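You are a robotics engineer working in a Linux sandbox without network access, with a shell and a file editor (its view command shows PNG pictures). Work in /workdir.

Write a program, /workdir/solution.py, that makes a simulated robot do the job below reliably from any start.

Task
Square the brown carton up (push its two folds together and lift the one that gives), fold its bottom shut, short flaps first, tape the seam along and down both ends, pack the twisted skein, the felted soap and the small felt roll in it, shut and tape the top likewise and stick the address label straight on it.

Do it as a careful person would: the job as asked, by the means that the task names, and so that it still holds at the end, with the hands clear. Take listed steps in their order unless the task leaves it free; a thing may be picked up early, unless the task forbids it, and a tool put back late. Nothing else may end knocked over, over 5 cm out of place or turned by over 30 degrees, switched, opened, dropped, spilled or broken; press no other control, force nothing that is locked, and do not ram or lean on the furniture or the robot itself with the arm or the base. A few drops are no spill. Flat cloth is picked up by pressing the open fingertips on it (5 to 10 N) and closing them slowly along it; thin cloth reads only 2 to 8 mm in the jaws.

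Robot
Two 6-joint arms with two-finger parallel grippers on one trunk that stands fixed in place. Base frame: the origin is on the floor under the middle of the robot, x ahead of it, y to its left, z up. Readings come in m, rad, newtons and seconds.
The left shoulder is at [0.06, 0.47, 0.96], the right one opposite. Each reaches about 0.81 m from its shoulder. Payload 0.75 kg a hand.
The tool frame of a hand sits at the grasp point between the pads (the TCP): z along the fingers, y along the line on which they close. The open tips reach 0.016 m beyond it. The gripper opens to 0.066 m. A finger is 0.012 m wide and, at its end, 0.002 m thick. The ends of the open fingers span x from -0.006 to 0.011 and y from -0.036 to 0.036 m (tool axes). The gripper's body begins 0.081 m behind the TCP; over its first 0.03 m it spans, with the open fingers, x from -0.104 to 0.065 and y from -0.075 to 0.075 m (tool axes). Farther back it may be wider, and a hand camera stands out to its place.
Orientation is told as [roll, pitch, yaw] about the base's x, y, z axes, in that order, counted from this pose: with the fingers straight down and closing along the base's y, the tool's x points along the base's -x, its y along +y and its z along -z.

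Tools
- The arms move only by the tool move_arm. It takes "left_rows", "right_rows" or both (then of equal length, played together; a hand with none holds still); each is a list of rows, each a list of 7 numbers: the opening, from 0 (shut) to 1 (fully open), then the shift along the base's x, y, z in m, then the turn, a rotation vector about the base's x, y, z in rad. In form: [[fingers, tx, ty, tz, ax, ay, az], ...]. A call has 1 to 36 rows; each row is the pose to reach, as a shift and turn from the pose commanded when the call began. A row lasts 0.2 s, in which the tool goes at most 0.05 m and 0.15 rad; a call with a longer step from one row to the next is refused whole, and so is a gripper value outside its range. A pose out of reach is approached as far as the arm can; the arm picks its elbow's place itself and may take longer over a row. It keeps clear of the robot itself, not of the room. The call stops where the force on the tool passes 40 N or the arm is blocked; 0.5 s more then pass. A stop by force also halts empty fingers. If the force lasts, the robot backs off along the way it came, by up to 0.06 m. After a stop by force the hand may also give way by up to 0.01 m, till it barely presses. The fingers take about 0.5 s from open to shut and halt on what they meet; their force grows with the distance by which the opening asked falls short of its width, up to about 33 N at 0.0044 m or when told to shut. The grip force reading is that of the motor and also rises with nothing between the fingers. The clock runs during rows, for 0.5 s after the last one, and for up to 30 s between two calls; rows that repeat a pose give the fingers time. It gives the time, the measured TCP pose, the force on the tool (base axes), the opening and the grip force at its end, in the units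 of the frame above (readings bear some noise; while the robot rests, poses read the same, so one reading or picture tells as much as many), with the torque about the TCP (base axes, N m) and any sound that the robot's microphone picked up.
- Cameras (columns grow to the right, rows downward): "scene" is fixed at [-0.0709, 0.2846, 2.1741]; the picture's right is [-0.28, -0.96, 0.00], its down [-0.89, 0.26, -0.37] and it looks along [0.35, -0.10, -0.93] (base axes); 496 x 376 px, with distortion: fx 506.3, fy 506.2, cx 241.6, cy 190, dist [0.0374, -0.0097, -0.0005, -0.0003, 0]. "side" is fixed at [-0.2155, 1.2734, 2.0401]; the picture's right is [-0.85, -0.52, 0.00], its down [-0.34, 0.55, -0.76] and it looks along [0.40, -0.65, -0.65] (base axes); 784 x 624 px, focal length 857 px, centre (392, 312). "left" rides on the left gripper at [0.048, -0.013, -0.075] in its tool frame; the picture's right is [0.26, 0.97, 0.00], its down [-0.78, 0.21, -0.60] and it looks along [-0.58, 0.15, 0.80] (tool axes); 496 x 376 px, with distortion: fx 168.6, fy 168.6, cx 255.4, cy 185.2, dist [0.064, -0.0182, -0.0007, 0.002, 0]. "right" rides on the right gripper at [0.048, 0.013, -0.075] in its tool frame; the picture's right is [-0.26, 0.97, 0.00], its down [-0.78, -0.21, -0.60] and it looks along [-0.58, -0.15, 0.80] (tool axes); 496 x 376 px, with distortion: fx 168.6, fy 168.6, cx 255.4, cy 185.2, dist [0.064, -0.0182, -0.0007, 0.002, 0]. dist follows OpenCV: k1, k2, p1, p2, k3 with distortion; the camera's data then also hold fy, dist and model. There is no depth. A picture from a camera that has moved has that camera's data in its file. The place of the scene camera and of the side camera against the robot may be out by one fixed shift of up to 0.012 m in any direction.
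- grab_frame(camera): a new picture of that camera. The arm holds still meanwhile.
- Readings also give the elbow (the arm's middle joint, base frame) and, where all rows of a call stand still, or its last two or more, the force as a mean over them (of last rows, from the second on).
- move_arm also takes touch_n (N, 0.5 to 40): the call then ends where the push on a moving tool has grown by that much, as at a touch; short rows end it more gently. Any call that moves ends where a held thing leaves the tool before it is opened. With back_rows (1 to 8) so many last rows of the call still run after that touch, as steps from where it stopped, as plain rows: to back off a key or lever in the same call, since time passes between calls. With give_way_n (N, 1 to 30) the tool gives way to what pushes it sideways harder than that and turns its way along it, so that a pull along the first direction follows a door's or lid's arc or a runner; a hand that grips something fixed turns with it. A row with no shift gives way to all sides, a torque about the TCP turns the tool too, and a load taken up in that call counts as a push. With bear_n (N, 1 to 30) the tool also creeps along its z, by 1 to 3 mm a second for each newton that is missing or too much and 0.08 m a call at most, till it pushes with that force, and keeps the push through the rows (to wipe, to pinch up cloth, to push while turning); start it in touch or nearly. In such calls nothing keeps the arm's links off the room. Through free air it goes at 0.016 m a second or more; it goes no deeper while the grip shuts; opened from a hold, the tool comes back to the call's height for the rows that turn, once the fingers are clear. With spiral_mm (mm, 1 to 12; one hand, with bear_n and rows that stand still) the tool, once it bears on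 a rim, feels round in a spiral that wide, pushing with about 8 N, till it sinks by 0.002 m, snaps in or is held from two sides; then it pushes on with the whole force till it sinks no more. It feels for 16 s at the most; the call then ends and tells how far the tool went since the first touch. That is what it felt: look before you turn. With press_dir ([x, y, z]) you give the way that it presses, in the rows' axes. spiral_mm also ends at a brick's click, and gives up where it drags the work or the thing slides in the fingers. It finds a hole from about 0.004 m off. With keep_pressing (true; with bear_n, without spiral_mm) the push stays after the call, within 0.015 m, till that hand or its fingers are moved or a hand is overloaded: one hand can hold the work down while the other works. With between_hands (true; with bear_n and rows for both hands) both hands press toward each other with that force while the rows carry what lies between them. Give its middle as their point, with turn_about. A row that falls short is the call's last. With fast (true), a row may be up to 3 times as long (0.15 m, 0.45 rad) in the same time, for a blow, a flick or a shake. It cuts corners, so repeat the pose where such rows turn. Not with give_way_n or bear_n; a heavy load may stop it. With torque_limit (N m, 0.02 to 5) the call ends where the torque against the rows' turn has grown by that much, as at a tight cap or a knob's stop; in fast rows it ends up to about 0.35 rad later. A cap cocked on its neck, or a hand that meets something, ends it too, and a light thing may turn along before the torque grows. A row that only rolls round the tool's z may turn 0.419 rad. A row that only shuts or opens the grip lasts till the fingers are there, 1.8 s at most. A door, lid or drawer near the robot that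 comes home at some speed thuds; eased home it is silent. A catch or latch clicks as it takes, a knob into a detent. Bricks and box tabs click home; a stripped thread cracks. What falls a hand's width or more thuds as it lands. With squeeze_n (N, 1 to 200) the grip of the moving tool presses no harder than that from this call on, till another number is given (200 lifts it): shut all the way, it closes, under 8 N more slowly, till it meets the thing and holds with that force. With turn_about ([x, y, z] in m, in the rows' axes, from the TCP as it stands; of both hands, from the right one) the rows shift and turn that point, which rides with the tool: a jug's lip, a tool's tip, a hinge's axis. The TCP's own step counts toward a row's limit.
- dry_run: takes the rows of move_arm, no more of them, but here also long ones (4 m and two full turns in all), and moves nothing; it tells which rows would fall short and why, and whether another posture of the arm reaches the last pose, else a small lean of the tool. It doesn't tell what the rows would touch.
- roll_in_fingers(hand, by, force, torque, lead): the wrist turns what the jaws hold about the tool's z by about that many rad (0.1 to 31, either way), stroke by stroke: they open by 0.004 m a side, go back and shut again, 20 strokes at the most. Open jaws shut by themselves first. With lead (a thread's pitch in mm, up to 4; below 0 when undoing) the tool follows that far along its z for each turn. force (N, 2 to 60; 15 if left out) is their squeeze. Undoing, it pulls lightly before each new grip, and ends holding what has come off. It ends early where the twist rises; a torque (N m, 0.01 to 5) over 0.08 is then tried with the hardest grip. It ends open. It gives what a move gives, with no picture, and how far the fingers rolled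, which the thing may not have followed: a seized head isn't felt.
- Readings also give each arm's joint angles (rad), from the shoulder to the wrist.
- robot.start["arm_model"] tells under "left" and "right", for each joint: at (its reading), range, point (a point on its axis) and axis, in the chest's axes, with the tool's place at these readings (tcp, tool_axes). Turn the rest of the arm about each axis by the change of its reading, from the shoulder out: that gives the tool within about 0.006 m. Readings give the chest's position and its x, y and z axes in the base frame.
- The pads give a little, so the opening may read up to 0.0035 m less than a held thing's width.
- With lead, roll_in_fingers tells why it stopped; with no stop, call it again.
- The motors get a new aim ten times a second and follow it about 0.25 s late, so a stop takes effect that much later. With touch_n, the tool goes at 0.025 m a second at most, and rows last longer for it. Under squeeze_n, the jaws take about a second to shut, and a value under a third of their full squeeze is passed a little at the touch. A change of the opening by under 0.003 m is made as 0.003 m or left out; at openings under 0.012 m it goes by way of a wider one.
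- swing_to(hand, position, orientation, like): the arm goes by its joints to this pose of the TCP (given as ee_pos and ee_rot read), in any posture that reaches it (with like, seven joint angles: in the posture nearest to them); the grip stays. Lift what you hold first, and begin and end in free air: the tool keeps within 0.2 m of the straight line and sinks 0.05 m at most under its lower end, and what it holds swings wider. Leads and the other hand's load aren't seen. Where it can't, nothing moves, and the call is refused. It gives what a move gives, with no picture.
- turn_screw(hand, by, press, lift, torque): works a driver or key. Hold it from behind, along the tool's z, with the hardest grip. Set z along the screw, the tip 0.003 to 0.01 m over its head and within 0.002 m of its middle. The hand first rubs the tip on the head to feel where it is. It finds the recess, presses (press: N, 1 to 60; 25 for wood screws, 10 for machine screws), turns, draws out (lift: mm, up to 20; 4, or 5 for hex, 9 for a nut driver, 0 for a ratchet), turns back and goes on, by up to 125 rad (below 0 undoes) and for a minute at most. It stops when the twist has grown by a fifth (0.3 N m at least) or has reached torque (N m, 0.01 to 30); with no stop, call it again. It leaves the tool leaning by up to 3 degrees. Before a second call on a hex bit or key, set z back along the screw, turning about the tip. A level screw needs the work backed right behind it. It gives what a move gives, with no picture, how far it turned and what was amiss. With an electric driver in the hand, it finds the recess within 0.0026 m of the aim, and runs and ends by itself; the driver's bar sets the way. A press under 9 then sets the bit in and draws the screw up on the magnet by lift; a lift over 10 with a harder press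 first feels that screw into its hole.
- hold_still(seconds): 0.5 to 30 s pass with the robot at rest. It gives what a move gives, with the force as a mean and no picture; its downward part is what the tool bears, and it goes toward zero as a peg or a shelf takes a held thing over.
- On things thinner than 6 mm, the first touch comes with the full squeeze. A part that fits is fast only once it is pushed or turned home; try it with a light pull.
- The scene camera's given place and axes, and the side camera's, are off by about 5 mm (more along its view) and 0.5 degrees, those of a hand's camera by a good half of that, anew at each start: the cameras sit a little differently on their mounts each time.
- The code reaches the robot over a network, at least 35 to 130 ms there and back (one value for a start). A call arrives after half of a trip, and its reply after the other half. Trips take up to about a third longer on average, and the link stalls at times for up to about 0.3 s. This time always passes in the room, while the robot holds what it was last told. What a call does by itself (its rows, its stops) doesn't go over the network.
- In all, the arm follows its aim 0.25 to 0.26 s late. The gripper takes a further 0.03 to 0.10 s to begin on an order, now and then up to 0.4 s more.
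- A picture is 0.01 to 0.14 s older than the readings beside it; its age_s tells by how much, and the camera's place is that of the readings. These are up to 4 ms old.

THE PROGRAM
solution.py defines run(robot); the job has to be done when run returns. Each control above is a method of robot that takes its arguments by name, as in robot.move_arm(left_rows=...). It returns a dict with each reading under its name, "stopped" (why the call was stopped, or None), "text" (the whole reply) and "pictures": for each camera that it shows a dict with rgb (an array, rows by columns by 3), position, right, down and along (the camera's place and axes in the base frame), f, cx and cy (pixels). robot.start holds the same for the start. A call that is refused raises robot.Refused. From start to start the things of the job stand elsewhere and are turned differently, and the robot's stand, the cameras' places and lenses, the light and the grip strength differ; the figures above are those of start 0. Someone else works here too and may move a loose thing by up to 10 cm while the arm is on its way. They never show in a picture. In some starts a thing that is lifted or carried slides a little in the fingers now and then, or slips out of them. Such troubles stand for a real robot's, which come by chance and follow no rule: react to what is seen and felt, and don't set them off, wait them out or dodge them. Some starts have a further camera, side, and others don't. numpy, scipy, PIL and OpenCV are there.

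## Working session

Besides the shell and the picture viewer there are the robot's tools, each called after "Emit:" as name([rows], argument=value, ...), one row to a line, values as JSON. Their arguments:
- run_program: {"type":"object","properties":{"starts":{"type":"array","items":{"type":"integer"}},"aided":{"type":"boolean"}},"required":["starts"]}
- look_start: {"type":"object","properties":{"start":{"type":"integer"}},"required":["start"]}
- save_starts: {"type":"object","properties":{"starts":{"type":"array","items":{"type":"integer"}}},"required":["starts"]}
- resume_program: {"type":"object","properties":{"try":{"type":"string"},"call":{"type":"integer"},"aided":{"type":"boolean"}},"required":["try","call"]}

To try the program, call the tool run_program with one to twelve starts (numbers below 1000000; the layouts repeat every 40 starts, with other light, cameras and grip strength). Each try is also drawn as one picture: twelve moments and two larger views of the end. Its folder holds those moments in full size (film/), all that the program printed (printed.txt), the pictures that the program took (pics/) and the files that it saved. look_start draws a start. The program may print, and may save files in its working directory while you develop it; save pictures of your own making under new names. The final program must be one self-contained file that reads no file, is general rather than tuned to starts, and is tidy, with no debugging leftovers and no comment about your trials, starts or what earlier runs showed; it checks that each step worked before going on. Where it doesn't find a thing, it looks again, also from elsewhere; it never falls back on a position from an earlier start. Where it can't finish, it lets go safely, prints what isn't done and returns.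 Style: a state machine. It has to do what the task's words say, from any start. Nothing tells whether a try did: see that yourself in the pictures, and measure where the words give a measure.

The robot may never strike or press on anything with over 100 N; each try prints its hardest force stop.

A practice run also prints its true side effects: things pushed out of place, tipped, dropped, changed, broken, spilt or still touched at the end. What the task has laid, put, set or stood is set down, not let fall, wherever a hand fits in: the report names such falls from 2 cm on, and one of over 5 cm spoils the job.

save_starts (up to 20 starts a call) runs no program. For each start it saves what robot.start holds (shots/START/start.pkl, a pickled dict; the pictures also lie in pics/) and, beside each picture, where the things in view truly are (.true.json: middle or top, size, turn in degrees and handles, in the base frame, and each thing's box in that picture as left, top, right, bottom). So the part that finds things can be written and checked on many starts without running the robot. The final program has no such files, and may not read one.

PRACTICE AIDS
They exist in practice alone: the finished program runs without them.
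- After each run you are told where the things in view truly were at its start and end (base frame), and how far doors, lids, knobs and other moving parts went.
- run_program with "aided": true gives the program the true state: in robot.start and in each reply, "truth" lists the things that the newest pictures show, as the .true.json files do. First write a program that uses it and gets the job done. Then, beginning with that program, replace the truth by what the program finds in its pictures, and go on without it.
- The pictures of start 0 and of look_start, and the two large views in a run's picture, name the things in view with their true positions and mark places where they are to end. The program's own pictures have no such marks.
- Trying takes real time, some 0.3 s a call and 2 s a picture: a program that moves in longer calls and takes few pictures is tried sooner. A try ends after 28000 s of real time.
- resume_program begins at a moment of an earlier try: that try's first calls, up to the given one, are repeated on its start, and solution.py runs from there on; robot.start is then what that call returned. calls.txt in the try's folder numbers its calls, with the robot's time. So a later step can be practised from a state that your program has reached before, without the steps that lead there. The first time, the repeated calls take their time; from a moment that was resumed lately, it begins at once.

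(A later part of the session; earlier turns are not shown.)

```bash
cd /workdir; ls dev dev/src; wc dev/src/*; cat dev/src/a_base.py
```

```text
dev:
ba.py
ba2.py
ba3.py
base.py
c_job_planB.py
cam.py
dbg.py
draw.py
e1.py
e10.py
e11.py
e12.py
e13.py
e14.py
e15.py
e16.py
e17.py
e18.py
e19.py
e2.py
e20.py
e21.py
e22.py
e23.py
e24.py
e25.py
e26.py
e27.py
e28.py
e29.py
e3.py
e30.py
e31.py
e32.py
e33.py
e34.py
e35.py
e36.py
e37.py
e4.py
e5.py
e6.py
e7.py
e8.py
e9.py
edge.py
fitkp.py
fitkp2.py
gunlib.py
lay.py
lay2.py
lf.py
mk.sh
mont.py
o1.py
o2.py
o3.py
o4.py
o5.py
o6.py
o7.py
o8.py
off.py
plog.py
reach1.py
reach2.py
reach3.py
src
steps1.py

dev/src:
a_base.py
b_eyes.py
c_job.py
d_run.py
t1.py
x1.py
x2.py
x3.py
z_dbg.py
  459  2628 20045 dev/src/a_base.py
  468  3377 25970 dev/src/b_eyes.py
  508  3690 28508 dev/src/c_job.py
    6    15   121 dev/src/d_run.py
   16   131   984 dev/src/t1.py
   35   263  1968 dev/src/x1.py
   17   110   809 dev/src/x2.py
    9    44   333 dev/src/x3.py
  151  1105  8989 dev/src/z_dbg.py
 1669 11363 87727 total
"""Squares, tapes, packs, shuts and labels a carton with two arms.

Lengths are in metres, forces in newtons and angles in degrees, except joint angles and rotation vectors (rad).
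"""
import collections
import contextlib
import itertools
import math
import re

import cv2
import numpy as np
from scipy.optimize import least_squares
from scipy.spatial.transform import Rotation

X, Y, Z = np.eye(3)
NONE = np.zeros(3)
DOWN = np.diag([-1.0, 1.0, -1.0])
TIP, JAWS = 0.016, 0.066
TABLE = 0.74
LONG, SHORT, HIGH, FLAP, BOARD = 0.21, 0.14, 0.101, 0.07, 0.0035


class Trouble(Exception):
    """A step cannot be finished."""


class Stopped(Trouble):
    """The robot ended a motion early."""


# ---------------------------------------------------------------- geometry

def vec(*a):
    return np.array(a, float)


def norm(v):
    return math.sqrt(np.dot(v, v))


def unit(v):
    return np.asarray(v, float) / norm(v)


def units(v):
    return v / (np.linalg.norm(v, axis=-1, keepdims=True) + 1e-12)


def sin(degrees):
    return math.sin(math.radians(degrees))


def cos(degrees):
    return math.cos(math.radians(degrees))


def ramp(x, x0, x1, y0, y1):
    return float(np.interp(x, [x0, x1], [y0, y1]))


def turn(rv):
    return cv2.Rodrigues(np.asarray(rv, float))[0]


def rot(axis, degrees):
    return turn(unit(axis) * math.radians(degrees))


def rotvec(R):
    return Rotation.from_matrix(R).as_rotvec()


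def heading(degrees):
    return vec(cos(degrees), sin(degrees), 0)


def azimuth(v):
    return math.degrees(math.atan2(v[1], v[0]))


def wrap(angle, period=360.0):
    return (angle + period / 2) % period - period / 2


def level(p, z=TABLE):
    return vec(p[0], p[1], z)


def lean(toward, tilt, roll=0.0):
    """Tool axes with the fingers tilted from straight down toward a heading, then rolled."""
    return rot(Z, toward) @ rot(Y, -tilt) @ DOWN @ rot(Z, roll)


def tip_at(point, R, grip=None, push=None):
    """A way point that puts the middle between the fingertips at a point."""
    return point - TIP * R[:, 2], R, grip, push


def block(middle, yaw, size):
    """An obstacle: middle, axes and half sizes."""
    return np.asarray(middle, float), rot(Z, yaw), np.asarray(size, float) / 2


def between(low, high):
    return block(np.add(low, high) / 2, 0, np.subtract(high, low))


def overlap(balls, blocks):
    """How deep any of the balls (rows of x, y, z, radius) lies in any of the blocks."""
    deepest = 0.0
    for middle, axes, half in blocks:
        out = np.abs((balls[:, :3] - middle) @ axes) - half
        gap = np.linalg.norm(np.maximum(out, 0), axis=1) + np.minimum(out.max(axis=1), 0) - balls[:, 3]
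        deepest = max(deepest, -gap.min())
    return deepest


# ---------------------------------------------------------------- arms

class Arm:
    """Kinematics, corrected readings and the running command of one arm."""

    JOINTS = [0, 1, 3, 4, 5, 6]
    FRICTION = vec(0.0018, 0.0104, 0.0068, 0.0039, 0.0031, 0.0031)
    SAG = vec(0.0, 0.0375, 0.0174, 0.006, 0.051, 0.0)
    GIVE = 1 / vec(70, 250, 230, 80, 150, 80)
    BODY = np.array([[0, y, -0.095, 0.02] for y in (-0.06, -0.03, 0, 0.03, 0.06)]
                    + [[0, 0, z, 0.042] for z in (-0.125, -0.16, -0.2)]
                    + [[0.05, 0, -0.088, 0.018], [-0.06, 0, -0.115, 0.028], [-0.095, 0, -0.112, 0.028]])

    def __init__(self, name, start):
        self.name, self.side = name, 1 if name == "left" else -1
        model, chest = start["arm_model"][name], np.array(start["chest position"])
        self.q0 = np.array(model["at"])[self.JOINTS]
        self.range = np.array(model["range"])[self.JOINTS]
        self.points = np.array(model["point"])[self.JOINTS] + chest
        self.axes = np.array([unit(model["axis"][k]) for k in self.JOINTS])
        self.p0 = np.array(model["tcp"]) + chest
        self.R0 = Rotation.from_matrix(np.array(model["tool_axes"]).T).as_matrix()
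        tcp, _, points, axes = self.fk(np.zeros(6))
        self.shoulder, self.upper = points[1], points[2] - points[1]
        self.fore, self.hand = norm(points[4] - points[2]), norm(tcp - points[4])
        self.signs = np.sign(axes.sum(axis=1))
        self.offset, self.shift = np.zeros(6), np.zeros(3)
        self.grip, self.drag, self.push, self.load = 1.0, np.zeros(6), NONE, np.zeros((0, 4))
        self.holds = None
        self.read(start)
        self.adopt()
        self.cmd = self.command(self.p, self.R, self.q)

    def read(self, reply):
        self.raw = (np.array(reply[self.name + "_ee_pos"], float),
                    Rotation.from_euler("xyz", reply[self.name + "_ee_rot"]).as_matrix() @ DOWN,
                    np.array(reply[self.name + "_joint angles"], float)[self.JOINTS])
        self.force = np.array(reply[self.name + "_force"], float)
        self.width = reply[self.name + "_width"]
        self.correct()

    def correct(self):
        """The true pose: the joints stand off their readings by fixed amounts."""
        p, R, q = self.raw
        self.q = q + self.offset
        (p0, R0), (p1, R1) = self.fk(q)[:2], self.fk(self.q)[:2]
        self.p, self.R = p + p1 - p0 + self.shift, R1 @ R0.T @ R

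    def adopt(self):
        """Take the measured pose as the aim."""
        self.aim, self.aim_q = (self.p.copy(), self.R.copy()), self.q.copy()

    @property
    def tip(self):
        return self.p + TIP * self.R[:, 2]

    def fk(self, q):
        R, t, points, axes = np.eye(3), NONE, np.empty((6, 3)), np.empty((6, 3))
        for k in range(6):
            points[k], axes[k] = R @ self.points[k] + t, R @ self.axes[k]
            R = R @ turn(self.axes[k] * (q[k] - self.q0[k]))
            t = points[k] - R @ self.points[k]
        return R @ self.p0 + t, R @ self.R0, points, axes

    def pose(self, q):
        p, R = self.fk(q)[:2]
        return p + self.shift, R

    def postures(self, p, R):
        """Both sets of joint angles that give this pose, and how far the wrist is beyond full stretch."""
        reach = p - self.shift - self.hand * R[:, 2] - self.shoulder
        upper, fore = norm(self.upper), self.fore
        beyond = norm(reach) - 0.993 * (upper + fore)
        span = norm(reach) - max(beyond, 0.0)
        bend = math.acos(max(-1.0, (span ** 2 - upper ** 2 - fore ** 2) / (2 * upper * fore)))
        slope = math.acos(reach[2] / norm(reach)) - math.atan2(fore * math.sin(bend), upper + fore * math.cos(bend))
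        waist, crank = math.atan2(reach[1], reach[0]), math.atan2(self.upper[0], self.upper[2])
        M = turn(-Y * (slope + bend)) @ turn(-Z * waist) @ R
        roll, spin = math.atan2(M[1, 2], M[0, 2]), math.atan2(M[2, 1], -M[2, 0])
        pitch = math.atan2(math.hypot(M[0, 2], M[1, 2]), M[2, 2])
        both = [vec(waist, slope - crank, bend + crank, roll + k * math.pi, pitch * (1 - 2 * k), spin + k * math.pi)
                for k in (0, 1)]
        return [wrap(q * self.signs, 2 * math.pi) for q in both], beyond

    def follow(self, p, R, near):
        """The posture nearest to a given one, whatever the joints' ranges."""
        both, beyond = self.postures(p, R)
        return near + min((wrap(q - near, 2 * math.pi) for q in both), key=norm), beyond

    def room(self, q):
        """How far each joint is from the end of its range."""
        return np.minimum(q - self.offset - self.range[:, 0], self.range[:, 1] - q + self.offset)

    def ik(self, p, R, near=None):
        """The posture for a pose, and by how much it fails to give it."""
        q, beyond = self.follow(p, R, self.aim_q if near is None else near)
        inside = np.clip(q, *(self.range.T + self.offset))
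        return inside, max(beyond, 0.0) + 0.2 * norm(q - inside)

    def command(self, p, R, q):
        """The pose to ask for, so that the soft joints come to rest at p, R."""
        at, axes_now, points, axes = self.fk(q)
        lever = np.cross(axes, at - 0.1 * axes_now[:, 2] - points) @ Z
        dq = self.drag + self.SAG * lever + self.GIVE * (np.cross(axes, at - points) @ self.push) - self.offset
        there, axes_there = self.fk(q + dq)[:2]
        return p - self.shift + there - at, axes_there @ axes_now.T @ R

    def row(self, p, R, gain):
        """Advance the aim to p, R and give the pose to ask for."""
        q, miss = self.ik(p, R)
        if miss > 0.002:
            p, R = self.pose(q)
        self.drag = np.clip(self.drag + gain * (q - self.aim_q), -self.FRICTION, self.FRICTION)
        self.aim, self.aim_q = (p, R), q
        return self.command(p, R, q)

    def halt(self, row, reset):
        """A stop leaves the command on the row's line as far along as the tool got, or resets it to hold the tool there."""
        (p0, _), (p1, R1) = row
        along = unit(p1 - p0) if norm(p1 - p0) > 1e-5 else NONE
        self.push = NONE
        self.adopt()
        self.cmd = p0 + along * np.clip(np.dot(self.raw[0] - p0, along), 0.0, norm(p1 - p0)), R1
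        if reset:
            self.cmd = self.command(self.p, self.R, self.q)

    def learn(self, gain):
        """In free air, what the tool misses its aim by is put down to the command."""
        (p, R), (cp, cR) = self.aim, self.cmd
        self.cmd = cp + gain * (self.p - p), turn(gain * rotvec(self.R @ R.T)) @ cR

    def steer(self, axis, point=NONE):
        """Likewise, but only along one axis and for a point that rides with the tool."""
        miss = self.p + self.R @ point - self.aim[0] - self.aim[1] @ point
        self.cmd = self.cmd[0] + 0.7 * np.dot(miss, axis) * axis, self.cmd[1]

    def balls(self, p, R, grip=None):
        """The hand as balls; with an opening also its fingers and what they hold."""
        local = self.BODY
        if grip is not None:
            fingers = [[0.002, k * (grip * JAWS / 2 + y), z, r] for k in (1, -1)
                       for y, z, r in ((0.002, 0.01, 0.007), (0.006, -0.012, 0.013), (0.012, -0.04, 0.022))]
            local = np.vstack([local, fingers, self.load])
        return np.column_stack([p + local[:, :3] @ R.T, local[:, 3]])

    def blocks(self):
        """The hand and forearm, where they are aimed, as obstacles for the other arm."""
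        p, R = self.aim
        points = self.fk(self.aim_q)[2]
        spans = [((-0.02, -0.077, -0.115), (0.02, 0.077, -0.076)), ((-0.12, -0.025, -0.14), (0.066, 0.025, -0.08)),
                 ((-0.04, -0.04, -0.24), (0.04, 0.04, -0.1)),
                 ((-0.02, -0.02 - self.grip * JAWS / 2, -0.08), (0.025, 0.02 + self.grip * JAWS / 2, -0.02))]
        hand = [(p + R @ np.add(low, high) / 2, R, np.subtract(high, low) / 2) for low, high in spans]
        return hand + [block(points[4] + (points[2] - points[4]) * k, 0, [0.07] * 3) for k in (0.2, 0.4, 0.6)]

    def rate(self, poses):
        """What it costs to lead the tool through these poses, and the best posture to begin in."""
        rated = []
        for first in self.postures(*poses[0][:2])[0]:
            q, worst, moved = first, 0.0, 0.3 * norm(first - self.aim_q)
            for p, R, *_ in poses:
                last, (q, beyond) = q, self.follow(p, R, q)
                tight = np.maximum(0.0, 0.2 - self.room(q))
                worst = max(worst, 100 * max(0.0, beyond) + 20 * max(0.0, beyond + 0.03) + 20 * np.dot(tight, tight)
                            + 6 * max(0.0, 0.25 - abs(q[4])))
                moved += abs(q[3] - last[3])
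            rated.append((worst + 0.1 * moved, first))
        return min(rated, key=lambda r: r[0])


class Hands:
    """Moves one arm or both through way points, each (position, axes, opening, push); None keeps a part."""

    PACE = vec(16, 16, 14, 9, 10, 9)

    def __init__(self, robot):
        self.robot, self.heard = robot, []
        self.L, self.R = Arm("left", robot.start), Arm("right", robot.start)
        self.solid = {"table": [between((0.15, -1, 0), (1, 1, TABLE))],
                      "stand": [between((-0.5, -0.7, 0), (0.2, 0.7, 0.833))]}

    def other(self, arm):
        return self.R if arm is self.L else self.L

    @staticmethod
    def fill(ways, now, step, swing):
        """Cut the ways into rows of equal number."""
        rows = {arm: [] for arm in ways}
        for i in range(max(map(len, ways.values()))):
            goal = {}
            for arm, way in ways.items():
                given = (*way[min(i, len(way) - 1)], None, None, None)
                goal[arm] = tuple(old if new is None else new for old, new in zip(now[arm], given))
            turns = {arm: rotvec(goal[arm][1] @ now[arm][1].T) for arm in ways}
            n = max(max(norm(goal[arm][0] - now[arm][0]) / step, norm(turns[arm]) / swing,
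                        norm(goal[arm][3] - now[arm][3]) / 2.5) for arm in ways)
            n = max(1, math.ceil(n - 1e-6))
            for arm in ways:
                (p, R, _, push), (target, _, grip, pushed) = now[arm], goal[arm]
                rows[arm] += [(p + (target - p) * k, turn(turns[arm] * k) @ R, grip, push + (pushed - push) * k)
                              for k in np.arange(1, n + 1) / n]
            now = goal
        return rows

    def go(self, ways, step=0.03, swing=0.11, free=False, gain=5.0, **options):
        """Raises Stopped where the robot ends the motion early. free: the hands end in free air."""
        ways = {arm: [way] if isinstance(way, tuple) else list(way) for arm, way in ways.items()}
        rows = self.fill(ways, {arm: (*arm.aim, arm.grip, arm.push) for arm in ways}, step, swing)
        done = 0
        while done < len(next(iter(rows.values()))):
            asked, lists = {}, {}
            for arm in ways:
                asked[arm], lists[arm.name + "_rows"] = [arm.cmd], []
                for p, axes, arm.grip, arm.push in rows[arm][done:done + 36]:
                    (cp, cR), (lp, lR) = arm.row(p, axes, gain), asked[arm][-1]
                    shift, rv = cp - lp, rotvec(cR @ lR.T)
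                    cp = lp + shift / max(1.0, norm(shift) / 0.049)
                    cR = turn(rv / max(1.0, norm(rv) / 0.147)) @ lR
                    asked[arm].append((cp, cR))
                    row = (arm.grip, *(cp - arm.cmd[0]), *rotvec(cR @ arm.cmd[1].T))
                    lists[arm.name + "_rows"].append([float(v) for v in row])
                arm.cmd = asked[arm][-1]
            reply = self.robot.move_arm(**lists, **options)
            self.note(reply)
            why = reply["stopped"]
            if not why:
                done += 36
                continue
            found = re.search(r"row (\d+)", why)
            played = int(found.group(1)) if found else 1
            for arm in ways:
                arm.halt(asked[arm][played - 1:played + 1], "measured one" in why)
                arm.grip = rows[arm][done + played - 1][2]
            if "left the tool" not in why or any(arm.holds and arm.name + " hand" in why for arm in (self.L, self.R)):
                raise Stopped(why)
            done += played
        if free:
            for arm in ways:
                arm.learn(0.5)

    def note(self, reply):
        self.L.read(reply)
        self.R.read(reply)
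        self.heard += [line for line in reply["text"].split("\n") if line.startswith("heard")]

    def jaws(self, arms, grip, push=None):
        """Open or shut the fingers where they stand; a hard squeeze may count as a block, and is then finished."""
        for arm in arms:
            arm.holds = None
        for _ in range(2):
            with contextlib.suppress(Stopped):
                return self.go({arm: [(None, None, grip, push)] * 4 for arm in arms})

    def settle(self, *arms, within=0.0015):
        """Correct hands that are in free air till they rest at their aims."""
        for _ in range(3):
            off = [arm for arm in arms if norm(arm.p - arm.aim[0]) + 0.05 * norm(rotvec(arm.R @ arm.aim[1].T)) > within]
            if not off:
                return
            for arm in off:
                arm.learn(0.9)
                arm.aim_q = arm.ik(arm.p, arm.R)[0]
            self.go({arm: arm.aim for arm in off}, gain=12.0)

    def creep(self, goals, steps):
        """Move level in short steps, and correct the height after each."""
        starts = {arm: arm.aim[0] for arm in goals}
        for k in np.arange(1, steps + 1) / steps:
            self.go({arm: (level(starts[arm] + k * (p - starts[arm]), p[2]), *more) for arm, (p, *more) in goals.items()}, step=0.004)
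            for arm in goals:
                arm.steer(Z)

    def obstacles(self, arm, ignore=()):
        found = [] if "hand" in ignore else self.other(arm).blocks()
        return found + [b for name, blocks in self.solid.items() if name not in ignore for b in blocks]

    def rate(self, arm, way, ignore=()):
        """What a way costs in reach, joint room and overlap of the hand's body with things."""
        poses = self.fill({arm: way}, {arm: (*way[0][:2], arm.grip, NONE)}, 0.05, 0.25)[arm]
        cost, first = arm.rate(poses)
        balls = np.vstack([arm.balls(p, R) for p, R, *_ in poses])
        return cost + 80 * overlap(balls, self.obstacles(arm, ignore)), first

    def choose(self, arm, options, way_for, ignore=()):
        """Of options (dislike, arguments for way_for), the arguments of the cheapest way, its posture and its cost."""
        best = None
        for dislike, *arguments in sorted(options, key=lambda o: o[0]):
            if best and dislike >= best[2]:
                break
            cost, first = self.rate(arm, way_for(*arguments), ignore)
            if not best or dislike + cost < best[2]:
                best = arguments, first, dislike + cost
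        return best

    def enter(self, arm, options, way_for, ignore=()):
        """Travel to the first point of the cheapest way and give its arguments."""
        arguments, first, _ = self.choose(arm, options, way_for, ignore)
        self.travel({arm: way_for(*arguments)[0]}, {arm: first})
        return arguments

    def route(self, arm, goal, q, grip):
        """Postures that lead to q with least overlap: directly, over higher points or by the arm's own side."""
        blocks, widest = self.obstacles(arm), max(grip, arm.grip)

        def raised(pose, near, up, back):
            return arm.ik(pose[0] + up * Z + back * unit(level(arm.shoulder - pose[0], 0)), pose[1], near)[0]

        def steps(stops, pace):
            out = []
            for a, b in zip([arm.aim_q] + stops, stops):
                n = max(1, math.ceil(np.abs((b - a) * pace).max()))
                out += [a + (b - a) * k / n for k in range(1, n + 1)]
            return out

        def cost(stops):
            balls = np.vstack([arm.balls(*arm.pose(s), widest) for s in steps(stops, self.PACE * 0.7)])
            return overlap(balls + vec(0, 0, 0, 0.008), blocks)

        lifts = ((0.08, 0.0), (0.16, 0.06))
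        starts = [[]] + [[raised(arm.aim, arm.aim_q, *lift)] for lift in lifts]
        ends = [[]] + [[raised(goal, q, *lift)] for lift in lifts]
        aside = np.r_[arm.ik(vec(0.3, 0.36 * arm.side, 1.1), lean(0, 20))[0][:3], (arm.aim_q + q)[3:] / 2]
        routes = [a + middle + b + [q] for middle in ([], [aside]) for a in starts for b in ends]
        floor = max(overlap(arm.balls(*pose[:2], widest) + vec(0, 0, 0, 0.008), blocks) for pose in (arm.aim, goal))
        best = None
        for stops in sorted(routes, key=lambda stops: len(steps(stops, self.PACE))):
            depth = cost(stops)
            if not best or depth < best[0] - 0.002:
                best = depth, stops
            if depth <= floor + 0.001:
                break
        return steps(best[1], self.PACE)

    def travel(self, goals, postures=None):
        """Go by the joints to way points in free air."""
        ways = {}
        for arm, goal in goals.items():
            p, R, grip, push = (*goal, None, None)[:4]
            q = arm.ik(p, R, (postures or {}).get(arm, arm.rate([goal])[1]))[0]
            ways[arm] = [(*arm.pose(s), grip, push) for s in self.route(arm, goal, q, arm.grip if grip is None else grip)]
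        self.go(ways, step=0.045, swing=0.14, free=True)
```

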